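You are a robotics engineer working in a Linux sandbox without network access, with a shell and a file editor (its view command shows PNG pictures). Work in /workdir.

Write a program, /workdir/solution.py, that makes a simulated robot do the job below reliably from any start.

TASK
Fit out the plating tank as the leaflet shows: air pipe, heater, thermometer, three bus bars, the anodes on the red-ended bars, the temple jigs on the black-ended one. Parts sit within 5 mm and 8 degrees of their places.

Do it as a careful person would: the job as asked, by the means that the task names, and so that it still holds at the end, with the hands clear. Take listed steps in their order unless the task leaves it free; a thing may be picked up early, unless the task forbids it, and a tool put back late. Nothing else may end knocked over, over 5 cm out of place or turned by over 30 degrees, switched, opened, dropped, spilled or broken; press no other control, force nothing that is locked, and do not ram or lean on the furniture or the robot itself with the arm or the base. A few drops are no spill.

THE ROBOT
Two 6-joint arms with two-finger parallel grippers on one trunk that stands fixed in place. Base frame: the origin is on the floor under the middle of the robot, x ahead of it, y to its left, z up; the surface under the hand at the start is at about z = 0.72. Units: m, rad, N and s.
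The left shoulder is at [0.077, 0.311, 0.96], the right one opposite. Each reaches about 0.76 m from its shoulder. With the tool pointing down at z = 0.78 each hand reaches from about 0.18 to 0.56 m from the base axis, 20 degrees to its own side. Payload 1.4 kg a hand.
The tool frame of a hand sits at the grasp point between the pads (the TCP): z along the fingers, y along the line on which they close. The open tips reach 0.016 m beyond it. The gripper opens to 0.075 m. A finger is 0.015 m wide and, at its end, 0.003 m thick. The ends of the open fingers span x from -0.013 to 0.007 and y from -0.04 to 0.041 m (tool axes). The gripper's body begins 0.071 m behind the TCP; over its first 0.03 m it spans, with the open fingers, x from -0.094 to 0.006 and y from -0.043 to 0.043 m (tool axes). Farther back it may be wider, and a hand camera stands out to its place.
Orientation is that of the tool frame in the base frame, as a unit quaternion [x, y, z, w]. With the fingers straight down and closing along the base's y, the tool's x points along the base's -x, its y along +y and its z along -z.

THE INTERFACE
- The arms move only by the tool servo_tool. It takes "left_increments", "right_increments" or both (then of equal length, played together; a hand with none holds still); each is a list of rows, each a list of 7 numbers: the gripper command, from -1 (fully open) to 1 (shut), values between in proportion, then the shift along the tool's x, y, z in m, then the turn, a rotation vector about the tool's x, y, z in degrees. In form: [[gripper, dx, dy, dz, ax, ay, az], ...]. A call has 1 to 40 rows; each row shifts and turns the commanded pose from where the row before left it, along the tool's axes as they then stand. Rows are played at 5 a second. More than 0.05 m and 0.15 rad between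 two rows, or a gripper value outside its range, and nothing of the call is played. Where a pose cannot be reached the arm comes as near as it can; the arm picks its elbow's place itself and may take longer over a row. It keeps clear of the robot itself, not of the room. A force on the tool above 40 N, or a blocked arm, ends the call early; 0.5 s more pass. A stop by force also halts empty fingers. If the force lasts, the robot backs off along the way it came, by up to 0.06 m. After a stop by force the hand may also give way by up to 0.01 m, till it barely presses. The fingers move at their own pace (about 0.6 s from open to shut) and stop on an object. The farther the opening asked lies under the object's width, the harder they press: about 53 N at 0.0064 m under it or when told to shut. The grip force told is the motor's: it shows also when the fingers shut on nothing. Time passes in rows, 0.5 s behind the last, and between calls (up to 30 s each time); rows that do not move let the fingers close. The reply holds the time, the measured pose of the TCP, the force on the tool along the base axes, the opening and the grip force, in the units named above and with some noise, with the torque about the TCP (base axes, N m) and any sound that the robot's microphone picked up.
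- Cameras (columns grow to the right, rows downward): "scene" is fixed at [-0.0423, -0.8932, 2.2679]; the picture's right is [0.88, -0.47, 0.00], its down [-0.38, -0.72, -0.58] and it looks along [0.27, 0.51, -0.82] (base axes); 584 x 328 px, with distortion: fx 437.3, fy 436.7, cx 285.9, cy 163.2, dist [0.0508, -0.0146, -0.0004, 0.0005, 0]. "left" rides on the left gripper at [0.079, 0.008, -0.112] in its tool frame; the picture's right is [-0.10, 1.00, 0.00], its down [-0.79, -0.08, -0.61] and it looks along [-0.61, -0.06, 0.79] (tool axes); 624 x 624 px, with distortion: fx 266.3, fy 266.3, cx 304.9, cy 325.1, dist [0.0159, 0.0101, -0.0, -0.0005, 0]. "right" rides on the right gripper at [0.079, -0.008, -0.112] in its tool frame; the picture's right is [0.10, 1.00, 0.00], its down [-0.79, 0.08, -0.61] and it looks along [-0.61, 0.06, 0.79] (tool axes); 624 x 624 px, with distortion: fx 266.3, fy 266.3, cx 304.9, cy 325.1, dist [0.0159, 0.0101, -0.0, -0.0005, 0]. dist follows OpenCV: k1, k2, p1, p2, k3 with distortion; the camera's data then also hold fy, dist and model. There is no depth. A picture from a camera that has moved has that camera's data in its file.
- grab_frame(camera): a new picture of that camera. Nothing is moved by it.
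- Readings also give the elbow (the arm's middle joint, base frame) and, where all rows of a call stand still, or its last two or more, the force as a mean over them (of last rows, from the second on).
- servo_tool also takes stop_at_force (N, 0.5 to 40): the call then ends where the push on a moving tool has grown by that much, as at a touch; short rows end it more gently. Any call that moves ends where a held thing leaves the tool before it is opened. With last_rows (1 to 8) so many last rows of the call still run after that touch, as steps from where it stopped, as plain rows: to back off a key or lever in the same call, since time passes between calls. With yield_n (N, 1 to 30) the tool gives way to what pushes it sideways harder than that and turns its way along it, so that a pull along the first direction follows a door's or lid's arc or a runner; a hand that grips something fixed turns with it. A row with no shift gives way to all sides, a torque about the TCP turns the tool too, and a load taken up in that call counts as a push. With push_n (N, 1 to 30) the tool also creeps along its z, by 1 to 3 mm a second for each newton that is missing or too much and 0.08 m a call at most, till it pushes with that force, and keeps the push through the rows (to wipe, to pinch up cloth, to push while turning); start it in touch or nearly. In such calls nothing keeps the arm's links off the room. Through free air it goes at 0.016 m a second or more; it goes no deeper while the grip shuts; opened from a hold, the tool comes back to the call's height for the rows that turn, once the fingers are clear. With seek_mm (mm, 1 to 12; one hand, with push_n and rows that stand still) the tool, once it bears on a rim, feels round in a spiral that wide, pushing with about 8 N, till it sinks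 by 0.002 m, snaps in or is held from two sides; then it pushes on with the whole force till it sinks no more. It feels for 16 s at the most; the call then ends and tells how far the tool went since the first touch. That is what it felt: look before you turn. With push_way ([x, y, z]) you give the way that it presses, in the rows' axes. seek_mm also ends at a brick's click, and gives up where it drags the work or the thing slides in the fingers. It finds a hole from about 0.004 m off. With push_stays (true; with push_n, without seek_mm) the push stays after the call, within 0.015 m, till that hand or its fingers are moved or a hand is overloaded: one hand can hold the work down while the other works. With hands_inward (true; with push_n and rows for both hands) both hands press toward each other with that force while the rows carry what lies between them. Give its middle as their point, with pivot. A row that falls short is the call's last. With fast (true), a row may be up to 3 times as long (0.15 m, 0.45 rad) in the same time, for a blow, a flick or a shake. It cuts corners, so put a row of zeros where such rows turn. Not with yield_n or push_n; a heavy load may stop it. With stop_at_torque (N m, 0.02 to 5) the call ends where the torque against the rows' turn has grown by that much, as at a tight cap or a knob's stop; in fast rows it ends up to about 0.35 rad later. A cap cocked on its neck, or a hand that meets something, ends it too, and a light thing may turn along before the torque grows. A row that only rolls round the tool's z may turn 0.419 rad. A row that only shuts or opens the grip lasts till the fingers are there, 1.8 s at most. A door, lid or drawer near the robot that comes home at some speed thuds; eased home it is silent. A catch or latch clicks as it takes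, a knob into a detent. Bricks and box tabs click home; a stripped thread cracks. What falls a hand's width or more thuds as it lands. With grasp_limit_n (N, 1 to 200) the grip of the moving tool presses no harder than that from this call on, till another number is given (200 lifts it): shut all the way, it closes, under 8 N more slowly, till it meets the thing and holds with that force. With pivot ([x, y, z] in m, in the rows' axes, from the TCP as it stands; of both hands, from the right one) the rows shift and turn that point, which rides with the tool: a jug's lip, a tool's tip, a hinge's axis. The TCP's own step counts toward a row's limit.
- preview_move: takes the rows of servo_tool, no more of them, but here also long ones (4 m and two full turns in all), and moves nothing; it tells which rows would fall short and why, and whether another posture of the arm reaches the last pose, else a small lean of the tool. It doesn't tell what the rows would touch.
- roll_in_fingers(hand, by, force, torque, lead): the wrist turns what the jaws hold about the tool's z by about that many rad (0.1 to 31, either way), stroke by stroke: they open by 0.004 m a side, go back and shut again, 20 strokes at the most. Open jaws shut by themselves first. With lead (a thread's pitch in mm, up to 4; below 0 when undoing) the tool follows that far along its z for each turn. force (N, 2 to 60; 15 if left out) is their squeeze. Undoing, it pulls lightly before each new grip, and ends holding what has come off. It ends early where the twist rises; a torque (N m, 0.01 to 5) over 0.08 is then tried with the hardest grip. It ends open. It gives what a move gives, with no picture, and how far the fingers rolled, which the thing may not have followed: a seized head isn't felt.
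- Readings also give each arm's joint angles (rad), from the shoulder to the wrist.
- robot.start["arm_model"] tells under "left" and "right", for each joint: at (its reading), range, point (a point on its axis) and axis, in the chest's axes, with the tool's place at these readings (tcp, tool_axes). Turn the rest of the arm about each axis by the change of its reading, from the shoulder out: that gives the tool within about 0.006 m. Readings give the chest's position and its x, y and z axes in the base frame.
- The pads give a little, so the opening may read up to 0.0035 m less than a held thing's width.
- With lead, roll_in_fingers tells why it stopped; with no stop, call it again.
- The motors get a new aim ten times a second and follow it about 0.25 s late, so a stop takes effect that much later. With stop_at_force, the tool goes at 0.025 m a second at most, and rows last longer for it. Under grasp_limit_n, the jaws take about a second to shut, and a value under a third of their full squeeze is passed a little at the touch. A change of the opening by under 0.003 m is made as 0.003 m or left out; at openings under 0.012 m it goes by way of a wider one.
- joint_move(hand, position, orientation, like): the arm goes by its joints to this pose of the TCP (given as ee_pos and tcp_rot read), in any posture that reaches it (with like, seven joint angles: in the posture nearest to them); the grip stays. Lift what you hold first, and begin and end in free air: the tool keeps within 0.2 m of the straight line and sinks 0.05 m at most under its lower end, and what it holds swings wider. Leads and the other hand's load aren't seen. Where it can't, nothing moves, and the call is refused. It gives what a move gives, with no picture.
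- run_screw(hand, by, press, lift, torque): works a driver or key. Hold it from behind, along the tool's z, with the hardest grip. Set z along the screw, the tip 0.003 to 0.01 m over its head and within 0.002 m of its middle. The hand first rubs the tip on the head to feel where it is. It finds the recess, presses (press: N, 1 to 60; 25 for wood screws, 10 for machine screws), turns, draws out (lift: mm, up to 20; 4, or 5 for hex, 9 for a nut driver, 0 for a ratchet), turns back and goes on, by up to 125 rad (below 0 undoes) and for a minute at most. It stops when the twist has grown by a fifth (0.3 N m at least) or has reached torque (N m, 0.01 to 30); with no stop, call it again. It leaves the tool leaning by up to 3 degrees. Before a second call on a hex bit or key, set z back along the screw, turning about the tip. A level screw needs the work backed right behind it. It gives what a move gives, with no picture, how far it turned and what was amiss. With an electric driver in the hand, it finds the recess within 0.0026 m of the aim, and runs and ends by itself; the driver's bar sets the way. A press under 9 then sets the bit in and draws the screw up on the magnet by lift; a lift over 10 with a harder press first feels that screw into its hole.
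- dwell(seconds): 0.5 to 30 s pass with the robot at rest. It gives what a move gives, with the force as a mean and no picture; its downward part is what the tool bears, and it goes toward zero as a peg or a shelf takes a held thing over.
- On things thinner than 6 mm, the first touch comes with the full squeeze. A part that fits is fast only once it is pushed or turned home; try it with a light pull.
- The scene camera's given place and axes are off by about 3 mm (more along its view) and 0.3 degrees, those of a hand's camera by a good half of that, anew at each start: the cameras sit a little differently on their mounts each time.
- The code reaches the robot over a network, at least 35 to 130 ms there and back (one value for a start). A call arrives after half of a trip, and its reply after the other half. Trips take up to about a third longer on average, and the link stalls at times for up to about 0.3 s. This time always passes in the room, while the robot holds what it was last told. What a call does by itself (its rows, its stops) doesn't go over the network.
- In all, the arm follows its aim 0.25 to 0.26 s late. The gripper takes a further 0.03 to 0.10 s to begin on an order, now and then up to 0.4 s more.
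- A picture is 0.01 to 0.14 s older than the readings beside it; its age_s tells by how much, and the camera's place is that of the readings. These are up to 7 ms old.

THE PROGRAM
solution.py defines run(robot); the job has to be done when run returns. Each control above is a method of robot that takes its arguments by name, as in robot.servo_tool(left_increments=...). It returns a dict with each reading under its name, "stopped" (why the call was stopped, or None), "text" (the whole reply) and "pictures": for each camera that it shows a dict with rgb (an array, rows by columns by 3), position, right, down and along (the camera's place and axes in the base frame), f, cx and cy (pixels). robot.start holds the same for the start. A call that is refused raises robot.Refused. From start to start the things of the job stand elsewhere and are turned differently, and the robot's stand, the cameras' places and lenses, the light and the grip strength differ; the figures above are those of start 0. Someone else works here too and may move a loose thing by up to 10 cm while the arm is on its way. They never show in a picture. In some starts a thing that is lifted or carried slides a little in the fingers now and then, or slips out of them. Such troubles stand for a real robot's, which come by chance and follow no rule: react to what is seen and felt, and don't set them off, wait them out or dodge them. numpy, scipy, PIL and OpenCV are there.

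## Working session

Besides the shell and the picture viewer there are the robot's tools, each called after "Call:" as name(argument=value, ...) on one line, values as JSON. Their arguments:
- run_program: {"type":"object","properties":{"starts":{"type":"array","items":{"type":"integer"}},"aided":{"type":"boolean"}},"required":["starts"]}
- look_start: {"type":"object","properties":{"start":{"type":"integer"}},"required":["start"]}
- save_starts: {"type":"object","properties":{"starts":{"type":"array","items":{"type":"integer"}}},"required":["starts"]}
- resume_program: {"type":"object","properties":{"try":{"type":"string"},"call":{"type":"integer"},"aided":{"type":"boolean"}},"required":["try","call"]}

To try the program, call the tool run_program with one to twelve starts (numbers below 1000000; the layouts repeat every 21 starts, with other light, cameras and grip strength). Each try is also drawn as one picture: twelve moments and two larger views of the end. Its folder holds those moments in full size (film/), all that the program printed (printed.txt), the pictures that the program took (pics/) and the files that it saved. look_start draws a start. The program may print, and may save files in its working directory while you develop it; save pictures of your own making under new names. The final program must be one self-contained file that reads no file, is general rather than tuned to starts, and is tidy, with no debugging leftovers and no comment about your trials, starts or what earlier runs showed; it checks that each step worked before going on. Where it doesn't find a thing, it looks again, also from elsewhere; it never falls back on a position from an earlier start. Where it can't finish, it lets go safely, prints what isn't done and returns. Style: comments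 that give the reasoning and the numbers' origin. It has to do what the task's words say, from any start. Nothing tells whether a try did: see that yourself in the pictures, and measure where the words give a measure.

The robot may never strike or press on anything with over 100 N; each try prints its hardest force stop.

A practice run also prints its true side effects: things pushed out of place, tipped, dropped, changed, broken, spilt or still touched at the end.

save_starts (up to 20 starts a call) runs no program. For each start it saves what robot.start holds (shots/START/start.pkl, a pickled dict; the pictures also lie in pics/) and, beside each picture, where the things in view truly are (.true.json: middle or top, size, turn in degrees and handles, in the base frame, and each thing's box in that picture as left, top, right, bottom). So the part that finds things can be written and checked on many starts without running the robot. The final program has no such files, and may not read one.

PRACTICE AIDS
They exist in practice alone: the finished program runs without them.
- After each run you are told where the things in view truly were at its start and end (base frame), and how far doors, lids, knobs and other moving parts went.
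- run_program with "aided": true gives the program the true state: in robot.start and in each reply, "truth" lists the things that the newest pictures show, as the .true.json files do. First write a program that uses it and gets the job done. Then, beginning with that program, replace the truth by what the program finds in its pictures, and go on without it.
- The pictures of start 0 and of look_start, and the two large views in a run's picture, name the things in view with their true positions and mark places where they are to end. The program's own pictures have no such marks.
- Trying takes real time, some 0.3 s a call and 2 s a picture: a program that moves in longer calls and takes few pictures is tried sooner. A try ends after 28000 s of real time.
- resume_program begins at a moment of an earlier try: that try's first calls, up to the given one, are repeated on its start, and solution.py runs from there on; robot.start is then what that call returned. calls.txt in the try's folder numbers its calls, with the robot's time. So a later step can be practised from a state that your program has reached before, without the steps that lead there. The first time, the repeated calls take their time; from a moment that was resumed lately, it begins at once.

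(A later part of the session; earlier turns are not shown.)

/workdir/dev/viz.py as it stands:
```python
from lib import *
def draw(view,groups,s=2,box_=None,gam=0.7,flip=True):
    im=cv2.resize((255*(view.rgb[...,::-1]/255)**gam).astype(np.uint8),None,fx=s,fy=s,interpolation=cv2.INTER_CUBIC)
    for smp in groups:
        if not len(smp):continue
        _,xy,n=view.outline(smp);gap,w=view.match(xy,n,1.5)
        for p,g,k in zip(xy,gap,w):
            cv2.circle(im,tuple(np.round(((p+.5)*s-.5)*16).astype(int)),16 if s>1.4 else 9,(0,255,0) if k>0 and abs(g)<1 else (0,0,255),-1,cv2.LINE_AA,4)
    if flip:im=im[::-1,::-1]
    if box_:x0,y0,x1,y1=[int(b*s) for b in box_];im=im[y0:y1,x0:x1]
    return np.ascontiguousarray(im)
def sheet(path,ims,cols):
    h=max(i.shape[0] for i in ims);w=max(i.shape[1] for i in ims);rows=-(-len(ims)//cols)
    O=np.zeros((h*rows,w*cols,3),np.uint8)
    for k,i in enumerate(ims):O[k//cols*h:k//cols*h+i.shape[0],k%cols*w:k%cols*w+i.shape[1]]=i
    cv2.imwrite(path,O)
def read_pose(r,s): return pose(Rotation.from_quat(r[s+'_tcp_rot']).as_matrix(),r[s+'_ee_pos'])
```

```bash
cd /workdir && cat src/80_job.py dev/x_trace.py dev/rec.py dev/x_run.py dev/tr.sh dev/show.py dev/truth.py; ls runs runs/018
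```

```text
# -------------------------------------------------------------------- the job

PARKED = {"left": hand_at((320, 420, 1030), 0, 15), "right": hand_at((320, -420, 1030), 0, 15)}
LOOKOUTS = {"left": [hand_at((370, 220, 1050), 0, 12), hand_at((430, 100, 1030), -25, 25),
                     hand_at((370, 330, 1050), -15, 12)],
            "right": [hand_at((370, -250, 1050), 0, 12), hand_at((430, -130, 1020), 25, 25),
                      hand_at((370, -380, 1050), 10, 12)]}
HOVER = 0.93  # a hand this high clears everything on the table by 30 mm
SLIP = slack(9, 0.2, 9, 1, 7, 1)  # between the pads a part can slide and swing, in the tool's axes

# A part, its seat, a name for the step, and free seats where it can wait for a new grip.
Step = collections.namedtuple("Step", "part seat name spare_seats", defaults=[()])


class Job:
    def __init__(self, robot):
        self.belief = Belief()
        self.arms = self.left, self.right = [Arm(robot, self.belief, side) for side in ("left", "right")]
        self.scene = Scene(self.belief, self.arms)
        self.planner = Planner(self.scene)
        self.busy = self.left  # the arm that moved last

    # -- looking

    def look(self, arm, without=None):
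        """Take a picture and measure what it shows, but for a part that is to be measured by itself."""
        self.view = arm.picture()
        self.supports = self.scene.anchor(self.view, arm.camera, (arm.held, without))

    def lookouts(self):
        """Look from one lookout after the other, with each hand in turn."""
        for number, arm in itertools.product(range(3), self.arms):
            self.travel(arm, LOOKOUTS[arm.side][number])
            self.look(arm)
            yield number, arm

    def survey(self):
        """Find everything. Two pictures with each hand also teach the belief that arm's errors."""
        scene = self.scene
        near = {self.left: [scene.tank, scene.anode_stand, scene.holder],
                self.right: [scene.tank, scene.rest, scene.jig_stand, scene.pipe]}
        for number, arm in self.lookouts():
            for thing in scene.fixtures + [scene.pipe]:
                if thing.lost and (number or thing in near[arm]):
                    scene.search_table(self.view, arm.camera, thing)
            if scene.rest.located and scene.bars[0].shape is BAR:
                scene.tell_bars_apart(self.view, arm.camera)
            if number and arm is self.right and all(t.located and t.shape is not BAR for t in scene.things):
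                return
        raise Stuck("not to be made out: " + ", ".join(t.name for t in scene.things if t.lost or t.shape is BAR))

    def find_fixture(self, fixture):
        for _, arm in self.lookouts():
            self.scene.search_table(self.view, arm.camera, fixture)
            if fixture.located:
                return
        raise Stuck("the %s is not to be seen" % fixture.name)

    def find_part(self, step):
        """Look for a part that has fallen or is not where it was: from where the hand is, then from elsewhere."""
        part, scene = step.part, self.scene
        seats = [seat for seat in dict.fromkeys((part.seat, part.home, step.seat, *step.spare_seats)) if seat]
        self.look(self.busy)
        for _, arm in itertools.chain([(0, self.busy)], self.lookouts()):
            scene.search_seats(self.view, arm.camera, part, seats)
            if part.lost and part is scene.pipe:
                scene.search_table(self.view, arm.camera, part)
            if part.located:
                return
        raise Stuck("the %s is not to be seen" % part.name)

    def check_source(self, arm, part):
        """Look at a part that is about to be taken."""
        expected, fixture = part.pose, part.parent
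        self.look(arm, part)
        if self.scene.observe_loose(self.view, arm.camera, part, ASTRAY) < SEEN:
            fixture_gone = fixture in self.scene.fixtures and self.supports.get(fixture, 0) < SEEN
            (fixture if fixture_gone else part).lost = True
            raise Trouble("the %s is not where it was" % part.name)
        if distance(part.pose, expected) > 12 * MM or angle_between(part.pose, expected) > 8:
            raise Trouble("the %s has been moved" % part.name)

    def check_hold(self, arm):
        """Look at the part in the hand, which may have slid or fallen out."""
        part, expected = arm.held, arm.held.value
        self.look(arm)
        if arm.opening < 2:
            raise Trouble("the %s has fallen out of the hand" % part.name)
        if self.scene.observe_loose(self.view, arm.camera, part, SLIP, inv(part.value)) < SEEN:
            raise Trouble("the %s cannot be made out in the hand" % part.name)
        if distance(part.value, expected) > 6 * MM or angle_between(part.value, expected) > 5:
            raise Trouble("the %s has slid in the fingers" % part.name)

    def check_seat(self, arm, seat):
        """Look at the part in the hand and at where it is going."""
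        expected = seat.pose
        self.check_hold(arm)
        if self.supports.get(seat.fixture, SEEN) < SEEN:
            seat.fixture.lost = True
            raise Trouble("the %s is not where it was" % seat.fixture.name)
        if distance(seat.pose, expected) > 12 * MM:
            raise Trouble("the %s has been moved" % seat.fixture.name)

    # -- moving

    def travel(self, arm, goal):
        """Through free air, with the other hand out of the way."""
        other = self.left if arm is self.right else self.right
        if goal is not PARKED[arm.side] and distance(other.hand.pose, PARKED[other.side]) > 40 * MM:
            self.travel(other, PARKED[other.side])
        self.busy = arm
        if not arm.in_step:
            arm.get_in_step()
        arm.go(self.planner.route(arm, goal))

    def withdraw(self, arm):
        """Straight up, until the hand and its load are above the rest or the arm's reach ends."""
        if arm.held and arm.opening < 2:  # shut fingers: the part has fallen out
            arm.held.hand_to(self.scene.table)
            arm.held.lost, arm.held = True, None
        here = arm.hand.pose
        lowest = apply(arm.held.pose, arm.held.shape.corners)[:, 2].min() if arm.held else here[2, 3] - 0.06
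        heights = [h for h in range(8, int((0.865 - lowest) / MM), 4) if arm.links.margin(raised(here, h)) > 3 * MM]
        if heights:
            arm.creep(here, raised(here, heights[-1]), arm.FINGERTIPS, 10)

    # -- one part

    def pick(self, part, plan):
        arm, kind = plan.arm, part.kind

        def grasp(height=0):
            return raised(part.pose @ turn("x", plan.skew) @ plan.grip, height)

        arm.grip = 1 - kind.opening / 37.5
        self.travel(arm, grasp(max(45, (HOVER - grasp()[2, 3]) / MM)))
        self.check_source(arm, part)
        arm.go([grasp(38)])
        self.check_source(arm, part)
        if not arm.creep(grasp(38), grasp(), arm.FINGERTIPS, 5):
            raise Trouble("something is in the fingers' way")
        self.check_source(arm, part)
        arm.settle(grasp(), arm.FINGERTIPS, 1.5)
        arm.open_to(0)
        if not kind.width - 3.5 < arm.opening < kind.width + 1.5:
            arm.open_to(kind.opening)
            raise Trouble("the fingers did not close on the %s" % part.name)
        fixture, part.value = part.parent, part.value @ turn("x", plan.skew)
        part.hand_to(arm.hand)
        part.loosen(slack(0.5, 1.2, 0.5, 1.5, 1, 1.5), inv(part.value))  # the pads centre it and square it up
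        arm.held, arm.first_hold = part, part.value
        self.scene.jostle(fixture)
        self.check_hold(arm)
        way = [M @ inv(part.value) for M in poses_out(part.pose, kind, part.seat)]
        for start, end, stop in zip(way, way[1:], kind.way_out[1:]):
            if not arm.creep(start, end, apply(part.value, kind.tips), stop[3]):
                break
        arm.links.shake(size=2)
        part.loosen(slack(0.5, 0.2, 0.5, 0.5, 1, 0.5), inv(part.value))
        self.check_hold(arm)
        if distance(arm.hand.pose, way[-1]) > 15 * MM:
            raise Trouble("the %s does not come free" % part.name)

    def lower(self, plan, passed):
        """Bring the part down into its seat, with a look at each stop. The stops are noted in passed."""
        arm, seat, part = plan.arm, plan.seat, plan.arm.held
        kind, last = part.kind, len(part.kind.way_in) - 1

        def tool(stop):
            # The way starts 12 mm early, for the trims to settle, and ends a little below the seat.
            extra = {-1: 12, last: -1.5}.get(stop, 0)
            return raised(poses_in(seat, kind, plan.lean)[max(stop, 0)] @ inv(part.value), extra)

        self.travel(arm, tool(-1))
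        part.loosen(slack(0.3, 0.1, 0.3, 0.3, 0.5, 0.3), inv(part.value))
        for stop in range(last + 1):
            self.check_seat(arm, seat)
            passed.append(arm.hand.pose)
            if not arm.creep(tool(stop - 1), tool(stop), apply(part.value, kind.tips), kind.way_in[stop][3]):
                break
        self.check_seat(arm, seat)
        if arm.hand.pose[2, 3] - tool(last)[2, 3] > 4.5 * MM:
            raise Trouble("the %s is held up on its way in" % part.name)

    def put(self, plan):
        arm, seat, part, passed = plan.arm, plan.seat, plan.arm.held, []
        try:
            self.lower(plan, passed)
        except Trouble:
            for tool in passed[:0:-1]:  # back out the way it came in
                if arm.opening > 2 and tool[2, 3] > arm.hand.pose[2, 3] + 2 * MM:
                    arm.creep(arm.hand.pose, tool, apply(part.value, part.kind.tips), 8)
            raise
        arm.relax()
        arm.open_to(part.kind.opening)
        arm.held = None
        self.scene.jostle(seat.fixture)
        part.rest_in(seat)
        arm.links.shake(size=2)
        arm.creep(arm.hand.pose, raised(arm.hand.pose, 36), arm.FINGERTIPS, 12)
        self.look(arm, part)
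        part.lost = self.scene.observe_loose(self.view, arm.camera, part, ASTRAY) < SEEN

    def plan(self, step):
        """Straight to the seat if a hand reaches; else by way of a free place, for a new grip."""
        part, held = step.part, self.busy.held is step.part
        goals = [step.seat] + [seat for seat in (*step.spare_seats, part.home or part.seat) if not part.sits_in(seat)
                               and clearance([(part.shape, raised(seat.pose, 2))], self.scene.shapes([part])) > -2 * MM]
        # A part that has slid toward the fingertips goes back for a new grip, if that is the shorter way.
        if held and distance(inv(part.value), inv(self.busy.first_hold)) > 6 * MM:
            if distance(part.pose, part.seat.pose) < distance(part.pose, step.seat.pose):
                goals.insert(0, part.seat)
        for goal in goals:
            if held or goal is step.seat or self.planner.transfer(part, step.seat, goal.pose):
                plan = self.planner.transfer(part, goal, None if held else part.pose)
                if plan:
                    return plan
        if held:
            raise Stuck("the %s cannot be set down as it is held" % part.name)
        part.lost = True  # it may have been measured wrongly
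        raise Trouble("no hand reaches with the %s" % part.name)

    def install(self, step):
        """Bring a part to its seat, taking up again from wherever something went wrong."""
        part = step.part
        for _ in range(12):
            try:
                for fixture in self.scene.fixtures:
                    if fixture.lost:
                        self.find_fixture(fixture)
                if part.lost:
                    self.find_part(step)
                if part.sits_in(step.seat):
                    return
                plan = self.plan(step)
                if not plan.arm.held:
                    self.pick(part, plan)
                self.put(plan)
            except Trouble as trouble:
                print("Trying again: %s." % trouble)
            self.withdraw(self.busy)
        raise Stuck("the %s would not go into its place" % part.name)

    # -- the whole

    def steps(self):
        """The leaflet's steps in order. Places are in the tank's frame, from the leaflet's plan view."""
        scene, tank = self.scene, self.scene.tank
        far, near, black = sorted(scene.bars, key=lambda bar: bar.shape is BLACK_BAR)
        # The far anodes go first, so that no hand has to reach over a hung one. Only the left
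        # hand may reach the anodes' stand and only the right one their places: they can
        # change hands at the near left place, which is filled last.
        places = [(far, 50, "far right"), (far, -50, "far left"), (near, 50, "near right"), (near, -50, "near left")]
        return [Step(scene.pipe, Seat(tank, 0, 0, 7.8), "air pipe"),
                Step(scene.heater, Seat(tank, -111, 26, 118), "heater"),
                Step(scene.thermometer, Seat(tank, 111, 26, 118), "thermometer"),
                Step(far, Seat(tank, 0, 48, 117.7), "far red bar"),
                Step(black, Seat(tank, 0, 0, 117.7), "black bar"),
                Step(near, Seat(tank, 0, -48, 117.7), "near red bar"),
                *[Step(anode, BarSeat(tank, bar, u), name + " anode", [BarSeat(tank, near, -50)])
                  for anode, (bar, u, name) in zip(scene.anodes, places)],
                Step(scene.jigs[0], BarSeat(tank, black, 60), "right jig"),
                Step(scene.jigs[1], BarSeat(tank, black, -60), "left jig")]

    def audit(self):
        """Look the tank over from both sides, in case something was knocked out of its place later on."""
        best = {step.part: 0 for step in self.steps()}
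        for arm in self.arms:
            self.travel(arm, LOOKOUTS[arm.side][1])
            self.look(arm)
            for part in best:
                best[part] = max(best[part], self.scene.observe_loose(self.view, arm.camera, part, ASTRAY))
        for part, support in best.items():
            part.lost = support < SEEN - 0.1

    def fit_out(self):
        self.survey()
        for step in self.steps():
            self.install(step)
        self.audit()
        for step in self.steps():
            if step.part not in (self.scene.pipe, *self.scene.bars):  # those lie under the rest by now
                self.install(step)

    def let_go(self, arm):
        """Put the part back where it came from; failing that, lower it until it rests on something."""
        plan = self.planner.transfer(arm.held, arm.held.seat)
        with contextlib.suppress(Trouble):
            if plan:
                self.put(plan)
        if arm.held:
            part, here = arm.held, arm.hand.pose
            height = apply(part.pose, part.shape.corners)[:, 2].min() - TABLE
            arm.creep(here, raised(here, -height / MM), arm.FINGERTIPS, 5)
            arm.open_to(part.kind.opening)
            part.hand_to(self.scene.table)
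            arm.held = None
        self.withdraw(arm)

    def finish(self):
        """Empty and park the hands, and say what is left to do."""
        if self.busy.held:
            self.let_go(self.busy)
        with contextlib.suppress(Trouble):
            self.travel(self.busy, PARKED[self.busy.side])
        left_over = [step.name for step in self.steps() if not step.part.sits_in(step.seat)]
        print("Not done: %s." % ", ".join(left_over) if left_over else "The tank is fitted out.")


def run(robot):
    job = Job(robot)
    try:
        job.fit_out()
    except (Stuck, Trouble, robot.Refused) as reason:
        print("Giving up: %s." % reason)
    job.finish()
import os as _os
_T=open('trace.txt','w')
def _log(*a):print(*a,file=_T,flush=True)
def _f(v,k=1):return '['+' '.join('%.*f'%(k,x) for x in v)+']'
def _d(D):return _f(D[:3,3]/MM)+_f(np.degrees(rotvec(D)))
def _draw(view,groups,s=1):
    im=cv2.resize((255*(view.rgb[...,::-1]/255)**.7).astype(np.uint8),None,fx=s,fy=s,interpolation=cv2.INTER_CUBIC)
    for smp in groups:
        if not len(smp):continue
        _,xy,n=view.outline(smp);gap,w=view.match(xy,n,1.5)
        for p,g,k in zip(xy,gap,w):
            cv2.circle(im,tuple(np.round(((p+.5)*s-.5)*16).astype(int)),10,(0,255,0) if k>0 and abs(g)<1 else (0,0,255),-1,cv2.LINE_AA,4)
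    return np.ascontiguousarray(im[::-1,::-1])
class _S:seat=None;part=None;job=None;sup={}
def _wrap(cls,name,after=None,before=None):
    f=getattr(cls,name)
    def g(s,*a,**k):
        if before:before(s,*a,**k)
        r=f(s,*a,**k)
        if after:after(s,r,*a,**k)
        return r
    setattr(cls,name,g)
def _n():return _S.job.left.robot.n
def _play(s,r,commands,*a,**k):
    L=s.robot.last
    _log('    %d %s play%d at'%(_n(),s.side[0],len(commands)),_f(s.read[:3,3]/MM,0),'miss',_f((s.read[:3,3]-s.aim[:3,3])/MM),_f(np.degrees(rotvec(s.read@inv(s.aim)))),
         'trim',_f(s.trim/MM),'F',_f(L[s.side+'_wrist_force'],0),'w %.1f'%s.opening,L['stopped'] or '',L.get('sound','') or '')
_wrap(Arm,'play',_play)
def _look(s,r,arm,*a):
    _S.arm=arm;_S.t=_n()
    _log('  %d LOOK %s'%(_n(),arm.side[0]),' '.join('%s %.2f'%(t.name[:5],v) for t,v in s.supports.items()));_pic()
def _pic():
    s=_S.job;_os.makedirs('look',exist_ok=True)
    cv2.imwrite('look/%04d.jpg'%_n(),_draw(s.view,s.scene.edges(s.view,_S.arm.camera,[t for t in s.scene.things if t.located]).values()))
_wrap(Job,'look',_look)
_SN=open('snap.pkl','wb')
def _snap(a,r):
    j=_S.job;F=j.belief.frames;ix=lambda f:None if f is None else F.index(f)
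    _pk.dump(dict(n=_n(),side=a.side,cov=j.belief.cov,frames=[(ix(f.parent),f.value,getattr(f,'lost',None)) for f in F],
        bars=[(b.shape is RED_BAR)+2*(b.shape is BLACK_BAR) for b in j.scene.bars],arms=[(x.links.q,x.opening,ix(x.held)) for x in j.arms]),_SN);_SN.flush()
_wrap(Arm,'picture',_snap)
def print(*a,file=None,flush=False,_p=print):
    if file:_p(*a,file=file,flush=True)
    else:
        _p('%d SAY'%_n(),*a,file=_T,flush=True)
        if not a[0].startswith('Trying'):_p(*a)
def _loose(sc,r,view,camera,p,*a):
    s=_S.job;arm=_S.arm;_pic()
    txt='      = %s %.2f'%(p.name,r)
    if _S.seat:txt+=' seat'+_d(inv(_S.seat.pose)@p.pose)+' sd'+_f(np.sqrt(np.diag(s.belief.spread(p.relative_to(s.scene.tank))))[:3]/MM)
    if getattr(_S,'plan',None):txt+=' grip'+_d(inv(p.pose)@arm.hand.pose@inv(_S.plan.grip)@pose(p=_S.plan.grip[:3,3])@pose(p=-_S.plan.grip[:3,3]))
    T=[t for t in arm.robot.last.get('truth',[]) if p.name in t['name']]
    if T:
        c=apply(p.pose,p.shape.centre-[0,0,.003*(p.name in('heater','thermometer'))]);t=min(T,key=lambda t:np.linalg.norm(c-t['centre']))
        txt+=' true'+_f((t['centre']-c)/MM)+' tilt %s'%t['tilt']
    _log(txt)
_wrap(Scene,'observe_loose',_loose)
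def _pick(s,part,plan):
    _S.plan=plan;_S.seat=None;z=plan.grip[:3,2]
    _log('%d PICK %s %s az %.0f tilt %.0f lean %d'%(_n(),part.name,plan.arm.side,np.degrees(np.arctan2(z[1],z[0])),np.degrees(np.arccos(-z[2])),plan.lean))
_wrap(Job,'pick',before=_pick)
def _put(s,plan):_S.seat=plan.seat;_log('%d PUT %s %s u %.0f v %.0f lean %d'%(_n(),plan.arm.held.name,getattr(plan.seat.fixture,'name','table'),*(plan.seat.local[:2,3]/MM),plan.lean))
_wrap(Job,'put',before=_put)
def _init(s,r,*a):_S.job=s
_wrap(Job,'__init__',_init)
def _audit(s):_S.seat=_S.plan=None;_log('%d AUDIT'%_n())
_wrap(Job,'audit',before=_audit)
_wrap(Job,'find_part',lambda s,r,st:_log('%d FOUND'%_n(),st.part.name,_d(inv(st.part.seat.pose)@st.part.pose)),lambda s,st:_log('%d FIND'%_n(),st.name))
_wrap(Job,'find_fixture',before=lambda s,f:_log('%d FIND'%_n(),f.name))
import pickle as _pk, time as _time, traceback as _tb
class Recorder:
    def __init__(s,robot):
        s._r=robot;s.start=robot.start;s.Refused=robot.Refused;s._f=open('log.pkl','wb');_pk.dump(robot.start,s._f);s.n=0;s.last=robot.start
    def __getattr__(s,name):
        def call(**k):
            s.n+=1
            try:r=getattr(s._r,name)(**k)
            except s.Refused as e:
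                _pk.dump((name,k,str(e)),s._f);s._f.flush();raise
            o=dict(r)
            if o.get('pictures'):o['pictures']={c:dict(p,rgb=cv2.imencode('.png',p['rgb'],[cv2.IMWRITE_PNG_COMPRESSION,1])[1]) for c,p in o['pictures'].items()}
            _pk.dump((name,k,o),s._f);s._f.flush();s.last=r
            return r
        return call
_run=run
def run(robot):
    try:_run(Recorder(robot));_log('END')
    except (Exception,SystemExit):print('CRASH '+_tb.format_exc()[-500:])
# tr.sh RUN from to [all]: trace lines between call numbers
awk -v a=$2 -v b=$3 -v all=$4 '{if($1 ~ /^[0-9]+$/)n=$1; if(n>=a&&n<=b&&(all!=""||($0!~/play/&&$0!~/LOOK/)))print (($1=="=")?n:"") $0}' /workdir/runs/$1/trace.txt | sed 's/  */ /g; s/-0\.0/0/g; s/\b0\.0\b/0/g' | cut -c1-190
import sys,os,cv2,numpy as np
sys.path.insert(0,'dev')
from viz import sheet
run=sys.argv[1];ns=[a for a in sys.argv[2:] if a.isdigit()]
have=sorted(int(f[:4]) for f in os.listdir('runs/%s/look'%run));ims=[]
for n in ns:
    n=max(h for h in have if h<=int(n))
    im=cv2.imread('runs/%s/look/%04d.jpg'%(run,n))
    im=im[170:] if 'full' not in sys.argv else im
    cv2.putText(im,str(n),(5,20),0,.6,(255,255,0),2);ims.append(im)
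sheet('v/a.png',ims,3)
# truth.py RUN n.. : true centres of parts in the true tank frame at those calls
import sys,pickle,numpy as np
def calls_of(run):
    f=open('runs/%s/log.pkl'%run,'rb');start=pickle.load(f);calls=[]
    while True:
        try:n,k,o=pickle.load(f)
        except EOFError:break
        if isinstance(o,dict):o.pop('pictures',None)
        calls.append((n,k,o))
    return start,calls
if __name__=='__main__':
    st,C=calls_of(sys.argv[1]);print(C[int(sys.argv[2])-1][2]['truth'][:3])
runs:
003_start16
004_start16
005_start16
006_start16
007_start16
007_start7
007_start9
008_start7
008_start9
009_start0
010_start0
010_start1
010_start11
010_start13
010_start15
010_start18
010_start20
010_start3
010_start5
010_start6
010_start7
010_start9
011_start0
011_start5
012_start5
013_start5
014_start5
015_start5
016_start5
016_start7
017_start0
017_start3
017_start5
017_start7
018_start0
018_start10
018_start12
018_start2
018_start4
018_start5
018_start7
018_start8ls: cannot access 'runs/018': No such file or directory
```

```bash
cd /workdir && for s in 0 2 4 5 7 8 10 12; do echo "== $s"; grep -E "SAY|FIND|FOUND" runs/018_start$s/trace.txt | cut -c1-120; done; ls runs/018_start2
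```

```text
== 0
159 SAY Trying again: the heater is held up on its way in.
1143 SAY The tank is fitted out.
== 2
103 SAY Trying again: something is in the fingers' way.
394 SAY Trying again: the bus bar has slid in the fingers.
589 SAY Trying again: the anode has slid in the fingers.
592 SAY Trying again: the anode has slid in the fingers.
818 SAY Trying again: the anode has slid in the fingers.
838 SAY Trying again: the anode is held up on its way in.
838 SAY Trying again: no free way for the left hand.
838 SAY Trying again: no free way for the left hand.
838 SAY Trying again: no free way for the left hand.
838 SAY Trying again: no free way for the left hand.
838 SAY Trying again: no free way for the left hand.
838 SAY Trying again: no free way for the left hand.
838 SAY Trying again: no free way for the left hand.
838 SAY Trying again: no free way for the left hand.
838 SAY Trying again: no free way for the left hand.
838 SAY Trying again: no free way for the left hand.
838 SAY Giving up: the anode would not go into its place.
847 SAY Not done: far left anode, near right anode, near left anode, right jig, left jig.
== 4
841 SAY Trying again: the anode is held up on its way in.
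877 SAY Trying again: the anode has slid in the fingers.
880 SAY Trying again: the anode has slid in the fingers.
1214 SAY The tank is fitted out.
== 5
763 SAY Trying again: the anode has fallen out of the hand.
768 FIND far left anode
770 FOUND anode [-0.9 -0.3 0.7][-4.2 -0.1 0.3]
1231 SAY The tank is fitted out.
== 7
777 SAY Trying again: the anode has slid in the fingers.
792 SAY Trying again: the anode has slid in the fingers.
1057 SAY Trying again: the anode has been moved.
1352 SAY Trying again: the jig is held up on its way in.
1427 SAY Trying again: something is in the fingers' way.
1455 SAY Trying again: the jig cannot be made out in the hand.
1534 SAY Trying again: the jig is held up on its way in.
1542 SAY Trying again: the jig is held up on its way in.
1574 SAY Trying again: the jig is held up on its way in.
1584 SAY Trying again: the jig has slid in the fingers.
1587 SAY Trying again: the jig has slid in the fingers.
1594 SAY Trying again: the jig is held up on its way in.
1638 SAY Trying again: the jig has slid in the fingers.
1682 SAY Trying again: the jig has slid in the fingers.
1685 SAY Trying again: the jig has slid in the fingers.
1752 SAY Trying again: the jig cannot be made out in the hand.
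1752 SAY Giving up: the jig would not go into its place.
1853 SAY Not done: left jig.
== 8
1125 SAY The tank is fitted out.
== 10
311 SAY Trying again: the bus bar has slid in the fingers.
1297 SAY The tank is fitted out.
== 12
60 SAY Trying again: the air pipe is held up on its way in.
238 SAY Trying again: the thermometer has slid in the fingers.
453 SAY Trying again: the bus bar is held up on its way in.
570 SAY Trying again: the bus bar has been moved.
576 SAY Trying again: the bus bar has been moved.
589 SAY Trying again: something is in the fingers' way.
655 SAY Trying again: the bus bar is held up on its way in.
761 SAY Trying again: the bus bar is held up on its way in.
1128 SAY Trying again: the anode has slid in the fingers.
1462 SAY The tank is fitted out.
calls.txt
film
film.png
log.pkl
look
pics
printed.txt
snap.pkl
solution.py
trace.txt
```

```bash
cd /workdir && bash dev/tr.sh 018_start2 560 900
```

```text
562 = anode 0.69 seat[1.5 3.8 106.5][-0.5 0 0] sd[0.2 0.5 0.2] grip[-0.8 -0.1 -2.2][-1.4 -0.8 -0.4] true[2.1 0.2 -0.3] tilt 1
571 = anode 0.63 seat[0.6 3.3 43.1][-0.2 -0.1 -0.1] sd[0.2 0.5 0.2] grip[-0.8 -0.1 -2.1][-1.4 -0.8 -0.3] true[1.4 0.3 0.1] tilt 0
578 = anode 0.76 seat[-1.1 0.5 22.2][-5.8 0.5 -0.2] sd[0.2 1.5 0.3] grip[-0.6 1.8 -2.4][4.4 -1.3 -0.2] true[6.5 0.8 -0.9] tilt 0
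589 SAY Trying again: the anode has slid in the fingers.
589 PUT anode tank u -50 v -48 lean 0
592 = anode 0.72 seat[0 0.3 109.6][4.2 0.3 -0.5] sd[0.2 0.9 0.3] grip[-0.7 0.4 -2.3][-1.3 -0.6 -0.2] true[2.0 0.6 -0.7] tilt 4
592 SAY Trying again: the anode has slid in the fingers.
592 PUT anode tank u -50 v -48 lean 0
595 = anode 0.70 seat[1.1 -1.8 117.0][-1.1 0.4 -0.3] sd[0.2 0.7 0.3] grip[-0.7 0.2 -2.4][-1.2 -0.5 -0.3] true[2.0 1.0 -0.7] tilt 1
601 = anode 0.71 seat[1.8 3.4 106.7][-0.5 -0.3 -0.1] sd[0.2 0.6 0.2] grip[-0.7 0.1 -2.3][-1.1 -0.5 -0.3] true[1.4 0.6 -0.4] tilt 1
610 = anode 0.62 seat[0.6 4.4 42.6][-0.4 0.2 -0.6] sd[0.2 0.5 0.2] grip[-0.7 0 -2.3][-1.1 -0.5 -0.3] true[1.2 0 -0.4] tilt 0
617 = anode 0.61 seat[-0.8 3.6 21.5][-0.3 0.1 -0.2] sd[0.2 0.5 0.2] grip[-0.6 0.1 -2.3][-1.1 -0.5 -0.3] true[1.2 0.7 -0.3] tilt 0
627 = anode 0.71 seat[1.0 0.3 1.2][0.1 0.2 0] sd[0.2 0.5 0.2] grip[-0.7 0 -2.3][-1.1 -0.5 -0.2] true[1.9 0.7 -1.0] tilt 0
635 = anode 0.81 seat[2.1 0.2 0.5][-11.9 0.5 -0.2] sd[0.3 1.0 0.3] grip[0.1 -4.0 36.6][11.6 -1.7 0] true[5.3 0.1 -0.4] tilt 5
637 PICK anode right az 90 tilt 46 lean 0
641 = anode 0.84 grip[-2.6 -8.5 64.7][-5.8 0.4 0.9] true[1.8 0.1 -0.8] tilt 5
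644 = anode 0.82 grip[0.1 -5.1 35.5][-0.3 0.1 -0.5] true[1.7 0.1 -0.4] tilt 5
655 = anode 0.76 grip[-2.0 0.4 0.7][1.3 1.0 -0.3] true[1.9 0.3 -0.5] tilt 5
663 = anode 0.82 grip[0.1 0.1 -0.6][0.4 -0.6 -0.6] true[1.8 0.9 -0.6] tilt 5
680 = anode 0.82 grip[0.2 0.1 -0.5][-1.0 -0.8 -0.7] true[1.2 0.6 -0.2] tilt 6
680 PUT anode tank u 50 v 48 lean 0
683 = anode 0.78 seat[3.5 -1.0 118.5][-1.1 -0.1 -0.1] sd[0.3 0.6 0.3] grip[0.1 0.5 -0.7][-1.2 -0.8 -0.7] true[1.1 0.7 -0.4] tilt 1
689 = anode 0.77 seat[-1.6 2.5 107.4][-0.9 0 0.2] sd[0.3 0.5 0.3] grip[0.1 0.7 -0.7][-1.2 -0.8 -0.6] true[1.0 0.3 -0.3] tilt 1
698 = anode 0.79 seat[-0.6 4.5 44.7][-0.3 0 0.4] sd[0.2 0.5 0.2] grip[0.1 0.8 -0.8][-1.2 -0.8 -0.6] true[1.5 0.1 -0.6] tilt 1
705 = anode 0.70 seat[0.1 1.9 22.2][-0.5 -0.1 0.3] sd[0.2 0.4 0.2] grip[0 0.9 -0.8][-1.2 -0.8 -0.6] true[1.1 0.1 -1.1] tilt 1
715 = anode 0.87 seat[0.5 0.1 0.6][-0.5 -0.1 0.1] sd[0.2 0.4 0.2] grip[0 0.9 -0.8][-1.2 -0.7 -0.6] true[1.8 0.7 -0.5] tilt 1
723 = anode 0.86 seat[0.4 0.2 0.9][-5.0 0.1 0] sd[0.3 0.9 0.5] grip[-0.8 1.0 36.4][4.5 -0.3 -0.8] true[1.5 0.8 -0.7] tilt 5
725 PICK anode left az 90 tilt 55 lean 0
729 = anode 0.75 grip[1.0 -6.3 66.5][-0.2 0.2 0] true[-0.2 -0.1 0.1] tilt 4
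732 = anode 0.81 grip[1.4 -4.9 33.5][0.1 0.3 -0.1] true[0.6 0 -0.8] tilt 4
742 = anode 0.71 grip[1.3 3.3 1.7][-2.6 -0.4 0.1] true[1.9 0.1 2.0] tilt 4
747 = anode 0.71 grip[-0.5 -0.1 0.1][0.4 -0.3 0.2] true[2.3 0.1 2.5] tilt 4
764 = anode 0.68 grip[-0.5 0.6 -0.2][-0.2 -0.1 0.2] true[2.6 0.2 2.3] tilt 5
764 PUT anode tank u -50 v -47 lean 0
767 = anode 0.62 seat[-0.3 -1.4 117.7][-0.7 0.2 -0.6] sd[0.3 0.7 0.3] grip[-0.4 1.0 -0.4][-0.2 -0.1 0.2] true[1.8 0.4 2.6] tilt 4
773 = anode 0.65 seat[1.4 3.3 109.2][-0.2 -0.3 0] sd[0.2 0.6 0.2] grip[-0.4 1.2 -0.5][-0.3 -0.1 0.1] true[1.7 -0.1 2.0] tilt 4
782 = anode 0.67 seat[0.1 5.6 41.4][-0.3 -0.3 0.2] sd[0.2 0.6 0.2] grip[-0.4 1.0 -0.4][-0.2 -0.1 0.2] true[2.5 0.3 1.9] tilt 4
789 = anode 0.67 seat[-2.2 2.3 19.8][-0.4 0 0.2] sd[0.2 0.6 0.2] grip[-0.4 1.0 -0.5][-0.2 -0.1 0.2] true[2.1 0.3 2.5] tilt 4
801 = anode 0.87 seat[2.8 9.6 13.0][-2.2 -1.4 1.4] sd[0.2 1.9 0.4] grip[-0.5 0.6 -2.6][5.0 0 0.2] true[4.3 0.4 0.3] tilt 1
818 SAY Trying again: the anode has slid in the fingers.
818 PUT anode tank u -50 v 49 lean 4
821 = anode 0.69 seat[-1.6 -7.4 115.5][5.6 0.5 -0.2] sd[0.4 1.1 0.5] grip[-0.6 -0.4 -2.7][2.3 0 0] true[-0.4 1.9 1.3] tilt 5
827 = anode 0.66 seat[-3.8 -8.6 106.9][3.2 0.6 0.1] sd[0.4 1.0 0.4] grip[-0.6 -0.5 -3.0][2.3 0.1 -0.1] true[-3.2 3.8 2.5] tilt 2
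835 = anode 0.64 seat[-5.3 -3.0 87.8][1.9 0.6 -0.2] sd[0.3 0.8 0.3] grip[-0.7 -0.5 -3.1][2.3 0.1 0] true[-3.6 2.9 2.5] tilt 1
838 SAY Trying again: the anode is held up on its way in.
838 PUT anode tank u -50 v -48 lean 0
838 SAY Trying again: no free way for the left hand.
838 PUT anode tank u -50 v -48 lean 0
838 SAY Trying again: no free way for the left hand.
838 PUT anode tank u -50 v -48 lean 0
838 SAY Trying again: no free way for the left hand.
838 PUT anode tank u -50 v -48 lean 0
838 SAY Trying again: no free way for the left hand.
838 PUT anode tank u -50 v -48 lean 0
838 SAY Trying again: no free way for the left hand.
838 PUT anode tank u -50 v -48 lean 0
838 SAY Trying again: no free way for the left hand.
838 PUT anode tank u -50 v -48 lean 0
838 SAY Trying again: no free way for the left hand.
838 PUT anode tank u -50 v -48 lean 0
838 SAY Trying again: no free way for the left hand.
838 PUT anode tank u -50 v -48 lean 0
838 SAY Trying again: no free way for the left hand.
838 PUT anode tank u -50 v -48 lean 0
838 SAY Trying again: no free way for the left hand.
838 SAY Giving up: the anode would not go into its place.
838 PUT anode anode stand u -37 v -35 lean 0
847 SAY Not done: far left anode, near right anode, near left anode, right jig, left jig.
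END
```

```bash
cd /workdir && python3 dev/show.py 018_start2 578 581 592 801 835 838; bash dev/tr.sh 018_start2 780 847 all
```

```text
 780 l play1 at [528 -43 903] miss [1.4 1.2 -0.5] [0 0.4 0.2] trim [3.6 1.2 2.3] F [-1 -0 2] w 17.7 
 782 LOOK l tank 0.76 anode 0.72
782 = anode 0.67 seat[0.1 5.6 41.4][-0.3 -0.3 0.2] sd[0.2 0.6 0.2] grip[-0.4 1.0 -0.4][-0.2 -0.1 0.2] true[2.5 0.3 1.9] tilt 4
 783 l play1 at [527 -43 899] miss [0.9 0.5 -0.3] [-0.1 0.4 0.1] trim [2.8 0.8 2.7] F [0 -2 1] w 17.7 
 784 l play1 at [526 -44 894] miss [0.2 -0.9 -1.2] [-0.1 0.3 -0.1] trim [2.5 0.6 2.9] F [0 -1 2] w 17.7 
 785 l play1 at [525 -43 890] miss [0.2 0.3 -0.9] [0 0.4 0.1] trim [2.5 1.0 3.3] F [1 -0 2] w 17.7 
 786 l play1 at [525 -43 888] miss [0.9 0.7 0.7] [-0.1 0.4 0] trim [2.5 0.9 3.7] F [0 1 1] w 17.7 
 787 l play1 at [523 -44 883] miss [-0.6 0.3 -0.4] [0 0.4 0] trim [2.3 0.6 3.4] F [-0 1 1] w 17.7 
 789 LOOK l tank 0.72 anode 0.72
789 = anode 0.67 seat[-2.2 2.3 19.8][-0.4 0 0.2] sd[0.2 0.6 0.2] grip[-0.4 1.0 -0.5][-0.2 -0.1 0.2] true[2.1 0.3 2.5] tilt 4
 790 l play1 at [521 -47 880] miss [-0.8 -1.2 0.3] [0.1 0.5 -0.1] trim [2.4 0.6 4.4] F [-7 9 -2] w 17.7 
 791 l play1 at [523 -46 878] miss [0.7 0.1 0.8] [0.2 0.5 0.1] trim [2.8 1.0 4.3] F [0 0 1] w 17.7 
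 792 l play1 at [523 -45 875] miss [0.3 0.4 0.5] [0.2 0.4 0.1] trim [2.6 0.9 3.9] F [0 0 2] w 17.7 
 793 l play1 at [523 -46 872] miss [0.4 0 1.2] [0.2 0.4 0.1] trim [2.6 0.7 3.7] F [-0 -0 1] w 17.7 
 794 l play1 at [524 -47 872] miss [2.1 -1.1 3.2] [-0.2 -0.5 0.3] trim [2.5 0.7 3.2] F [-0 0 4] w 17.7 
 795 l play1 at [526 -46 872] miss [3.3 -0.6 3.2] [-0.3 -1.0 0.5] trim [1.5 1.1 2.0] F [-0 -1 4] w 17.7 
 796 l play1 at [526 -46 872] miss [3.8 -0.9 3.2] [-0.4 -1.4 0.7] trim [0.3 1.5 0.8] F [1 -1 4] w 17.7 
 797 l play1 at [527 -46 872] miss [4.8 -0.8 3.6] [-0.5 -2.0 0.9] trim [-0.9 1.9 -0.4] F [3 -3 4] w 17.7 
 798 l play1 at [528 -47 871] miss [6.2 -1.6 5.6] [-0.9 -3.1 1.3] trim [-2.1 2.4 -1.6] F [4 -5 5] w 17.7 
 799 l play1 at [530 -48 872] miss [1.4 -0.7 1.3] [0 0 0] trim [2.6 0.7 3.7] F [-6 7 -1] w 17.7 
 801 LOOK l tank 0.65 anode 0.74
801 = anode 0.87 seat[2.8 9.6 13.0][-2.2 -1.4 1.4] sd[0.2 1.9 0.4] grip[-0.5 0.6 -2.6][5.0 0 0.2] true[4.3 0.4 0.3] tilt 1
 802 l play1 at [528 -46 875] miss [0.9 -0.8 -1.1] [0 0.1 -0.1] trim [1.8 0.9 3.6] F [-1 1 -5] w 17.7 
 803 l play1 at [525 -44 880] miss [1.0 -1.2 -0.6] [0 0.2 -0.1] trim [1.5 1.2 4.0] F [-0 0 -6] w 17.7 
 804 l play1 at [525 -44 882] miss [-1.6 0.3 -5.4] [0.3 0.5 -0.2] trim [1.1 1.7 4.2] F [-0 1 -5] w 17.7 
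 805 l play1 at [526 -43 884] miss [-0.6 1.0 -3.8] [0.3 0.5 -0.2] trim [1.9 1.5 5.4] F [-2 2 -4] w 17.7 
 806 l play1 at [526 -43 885] miss [-0.2 0.8 -2.9] [0.3 0.5 -0.2] trim [2.2 1.0 6.6] F [-2 1 -5] w 17.7 
 807 l play1 at [529 -45 899] miss [1.6 -0.3 4.0] [0.2 0.5 -0.2] trim [2.4 0.7 7.8] F [2 -2 -5] w 17.7 
 808 l play1 at [530 -45 905] miss [1.8 -0.6 2.2] [0.2 0.4 -0.3] trim [1.9 0.8 6.6] F [5 -5 -4] w 17.7 
 809 l play1 at [531 -46 912] miss [1.2 -0.9 -0.1] [0.1 0.2 -0.1] trim [1.2 0.9 5.7] F [-3 3 -4] w 17.7 
 810 l play1 at [528 -46 920] miss [-0.9 -1.2 0.7] [0.4 0.6 -0.5] trim [0.8 1.3 5.7] F [1 -1 -6] w 17.7 
 811 l play1 at [528 -46 926] miss [-0.9 -1.2 -0.5] [0.3 0.5 -0.4] trim [1.2 1.7 5.4] F [2 -3 -4] w 17.7 
 812 l play1 at [528 -46 935] miss [-0.1 -1.3 0.7] [0.1 0.4 -0.5] trim [1.7 2.1 5.6] F [1 0 -6] w 17.7 
 813 l play1 at [529 -45 941] miss [0.4 0.2 -0.6] [0.2 0.4 -0.3] trim [1.8 2.6 5.4] F [1 -0 -6] w 17.7 
 814 l play1 at [529 -45 948] miss [1.3 -0.1 -0.9] [0 0.3 -0.3] trim [1.7 2.5 5.6] F [-0 -0 -6] w 17.7 
 815 l play1 at [528 -46 956] miss [0.4 -1.0 0] [0 0.5 -0.4] trim [1.3 2.5 6.0] F [1 -1 -5] w 17.7 
 816 l play1 at [526 -45 963] miss [-0.6 0 0.3] [0.2 0.6 -0.2] trim [1.2 2.9 5.9] F [1 0 -5] w 17.7 
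 817 l play1 at [526 -46 966] miss [-0.2 -0.2 -4.7] [0.2 0.6 -0.3] trim [1.6 2.9 5.8] F [1 1 -4] w 17.7 
 818 l play1 at [527 -46 969] miss [0.3 -0.5 -1.2] [0.1 0.4 -0.2] trim [1.8 2.9 7.0] F [-1 2 -6] w 17.7 
818 SAY Trying again: the anode has slid in the fingers.
818 PUT anode tank u -50 v 49 lean 4
 819 l play12 at [606 -35 974] miss [-5.2 3.0 -5.9] [1.0 1.5 -0.4] trim [0 0 0] F [-2 1 -1] w 17.7 
 821 LOOK l tank 0.74
821 = anode 0.69 seat[-1.6 -7.4 115.5][5.6 0.5 -0.2] sd[0.4 1.1 0.5] grip[-0.6 -0.4 -2.7][2.3 0 0] true[-0.4 1.9 1.3] tilt 5
 822 l play1 at [610 -35 969] miss [-0.3 0.4 -9.0] [0.7 0.4 -0.3] trim [1.2 -0.8 1.2] F [6 -5 -2] w 17.7 
 823 l play1 at [608 -36 974] miss [-2.7 0.4 -0.1] [0.3 0.5 -0.2] trim [1.4 -1.1 2.4] F [2 -2 -2] w 17.7 
 824 l play1 at [608 -35 972] miss [-3.3 1.8 1.0] [0.4 0.6 -0.1] trim [2.6 -1.4 2.4] F [2 -1 0] w 17.7 
 825 l play1 at [609 -35 970] miss [-2.4 1.5 2.0] [0.4 0.7 -0.2] trim [3.8 -2.1 2.0] F [2 -2 0] w 17.7 
 827 LOOK l tank 0.70
827 = anode 0.66 seat[-3.8 -8.6 106.9][3.2 0.6 0.1] sd[0.4 1.0 0.4] grip[-0.6 -0.5 -3.0][2.3 0.1 -0.1] true[-3.2 3.8 2.5] tilt 2
 828 l play1 at [610 -35 960] miss [-4.0 3.6 -2.9] [0.8 1.0 0.1] trim [4.8 -2.7 1.6] F [-5 3 -1] w 17.7 
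 829 l play1 at [610 -35 960] miss [-5.1 3.4 8.4] [0.5 0.2 0] trim [6.0 -3.9 2.7] F [-5 2 -2] w 17.7 
 830 l play1 at [614 -37 959] miss [-1.9 1.3 7.4] [0.1 -0.1 -0.1] trim [7.2 -5.1 1.5] F [-5 3 -2] w 17.7 
 831 l play1 at [613 -36 950] miss [-2.4 1.8 0.2] [0.5 0.3 0] trim [7.9 -5.6 0.3] F [-6 4 -3] w 17.7 
 832 l play1 at [617 -39 953] miss [1.0 -1.0 13.4] [-0.6 -1.2 -0.2] trim [9.0 -6.4 0.2] F [-4 3 -0] w 17.7 
 833 l play1 at [613 -35 952] miss [-4.5 3.6 -0.9] [0.8 1.1 -0.1] trim [7.9 -5.6 0.3] F [7 -5 -2] w 17.7 
 835 LOOK l tank 0.62
835 = anode 0.64 seat[-5.3 -3.0 87.8][1.9 0.6 -0.2] sd[0.3 0.8 0.3] grip[-0.7 -0.5 -3.1][2.3 0.1 0] true[-3.6 2.9 2.5] tilt 1
 836 l play1 at [610 -36 959] miss [-1.0 -0.4 1.4] [0.4 0.1 -0.3] trim [9.1 -6.8 1.0] F [-1 1 -5] w 17.7 
 837 l play1 at [610 -38 979] miss [1.2 -2.3 15.9] [-0.6 -1.4 -0.5] trim [9.6 -6.7 0.4] F [-2 2 1] w 17.7 
 838 l play1 at [612 -38 992] miss [4.9 -1.8 24.3] [-1.2 -3.2 0.2] trim [8.8 -5.7 -0.8] F [-2 2 6] w 17.7 
838 SAY Trying again: the anode is held up on its way in.
838 PUT anode tank u -50 v -48 lean 0
838 SAY Trying again: no free way for the left hand.
838 PUT anode tank u -50 v -48 lean 0
838 SAY Trying again: no free way for the left hand.
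838 PUT anode tank u -50 v -48 lean 0
838 SAY Trying again: no free way for the left hand.
838 PUT anode tank u -50 v -48 lean 0
838 SAY Trying again: no free way for the left hand.
838 PUT anode tank u -50 v -48 lean 0
838 SAY Trying again: no free way for the left hand.
838 PUT anode tank u -50 v -48 lean 0
838 SAY Trying again: no free way for the left hand.
838 PUT anode tank u -50 v -48 lean 0
838 SAY Trying again: no free way for the left hand.
838 PUT anode tank u -50 v -48 lean 0
838 SAY Trying again: no free way for the left hand.
838 PUT anode tank u -50 v -48 lean 0
838 SAY Trying again: no free way for the left hand.
838 PUT anode tank u -50 v -48 lean 0
838 SAY Trying again: no free way for the left hand.
838 SAY Giving up: the anode would not go into its place.
838 PUT anode anode stand u -37 v -35 lean 0
 839 l play1 at [605 -34 981] miss [-7.0 4.1 -6.6] [2.3 1.7 -0.1] trim [7.6 -5.0 -2.0] F [9 -7 -1] w 17.7 
 840 l play1 at [608 -36 982] miss [-4.3 1.8 0] [1.8 1.0 -0.2] trim [8.8 -6.2 -0.8] F [9 -7 -1] w 17.7 
 841 l play1 at [611 -38 983] miss [-1.7 0.1 6.0] [1.1 0.2 -0.2] trim [10.0 -6.9 -0.8] F [4 -4 1] w 17.7 
 842 l play1 at [610 -37 981] miss [-2.2 0.6 3.8] [1.3 0.3 -0.2] trim [10.0 -7.0 -2.0] F [2 -3 0] w 17.7 
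 843 l play1 at [611 -38 981] miss [-1.8 -0.1 3.7] [1.3 0.2 -0.2] trim [10.0 -7.2 -3.2] F [-0 0 1] w 17.7 
 844 l play1 at [611 -37 980] miss [-1.3 0.9 3.3] [1.2 0.2 -0.1] trim [10.0 -7.2 -4.4] F [-1 0 1] w 17.7 
 845 l play1 at [610 -38 981] miss [-1.4 -1.0 0.6] [0.3 0.2 -0.2] trim [8.8 -6.2 -0.8] F [4 -2 -3] w 17.7 
 846 l play2 at [610 -38 982] miss [-0.8 -0.8 1.4] [0.3 0 -0.2] trim [8.8 -6.2 -0.8] F [3 -1 -1] w 33.7 
 847 l play30 at [314 420 1044] miss [-9.5 6.0 16.7] [1.3 0.4 0.2] trim [0 0 0] F [4 2 3] w 33.7 
847 SAY Not done: far left anode, near right anode, near left anode, right jig, left jig.
END
```

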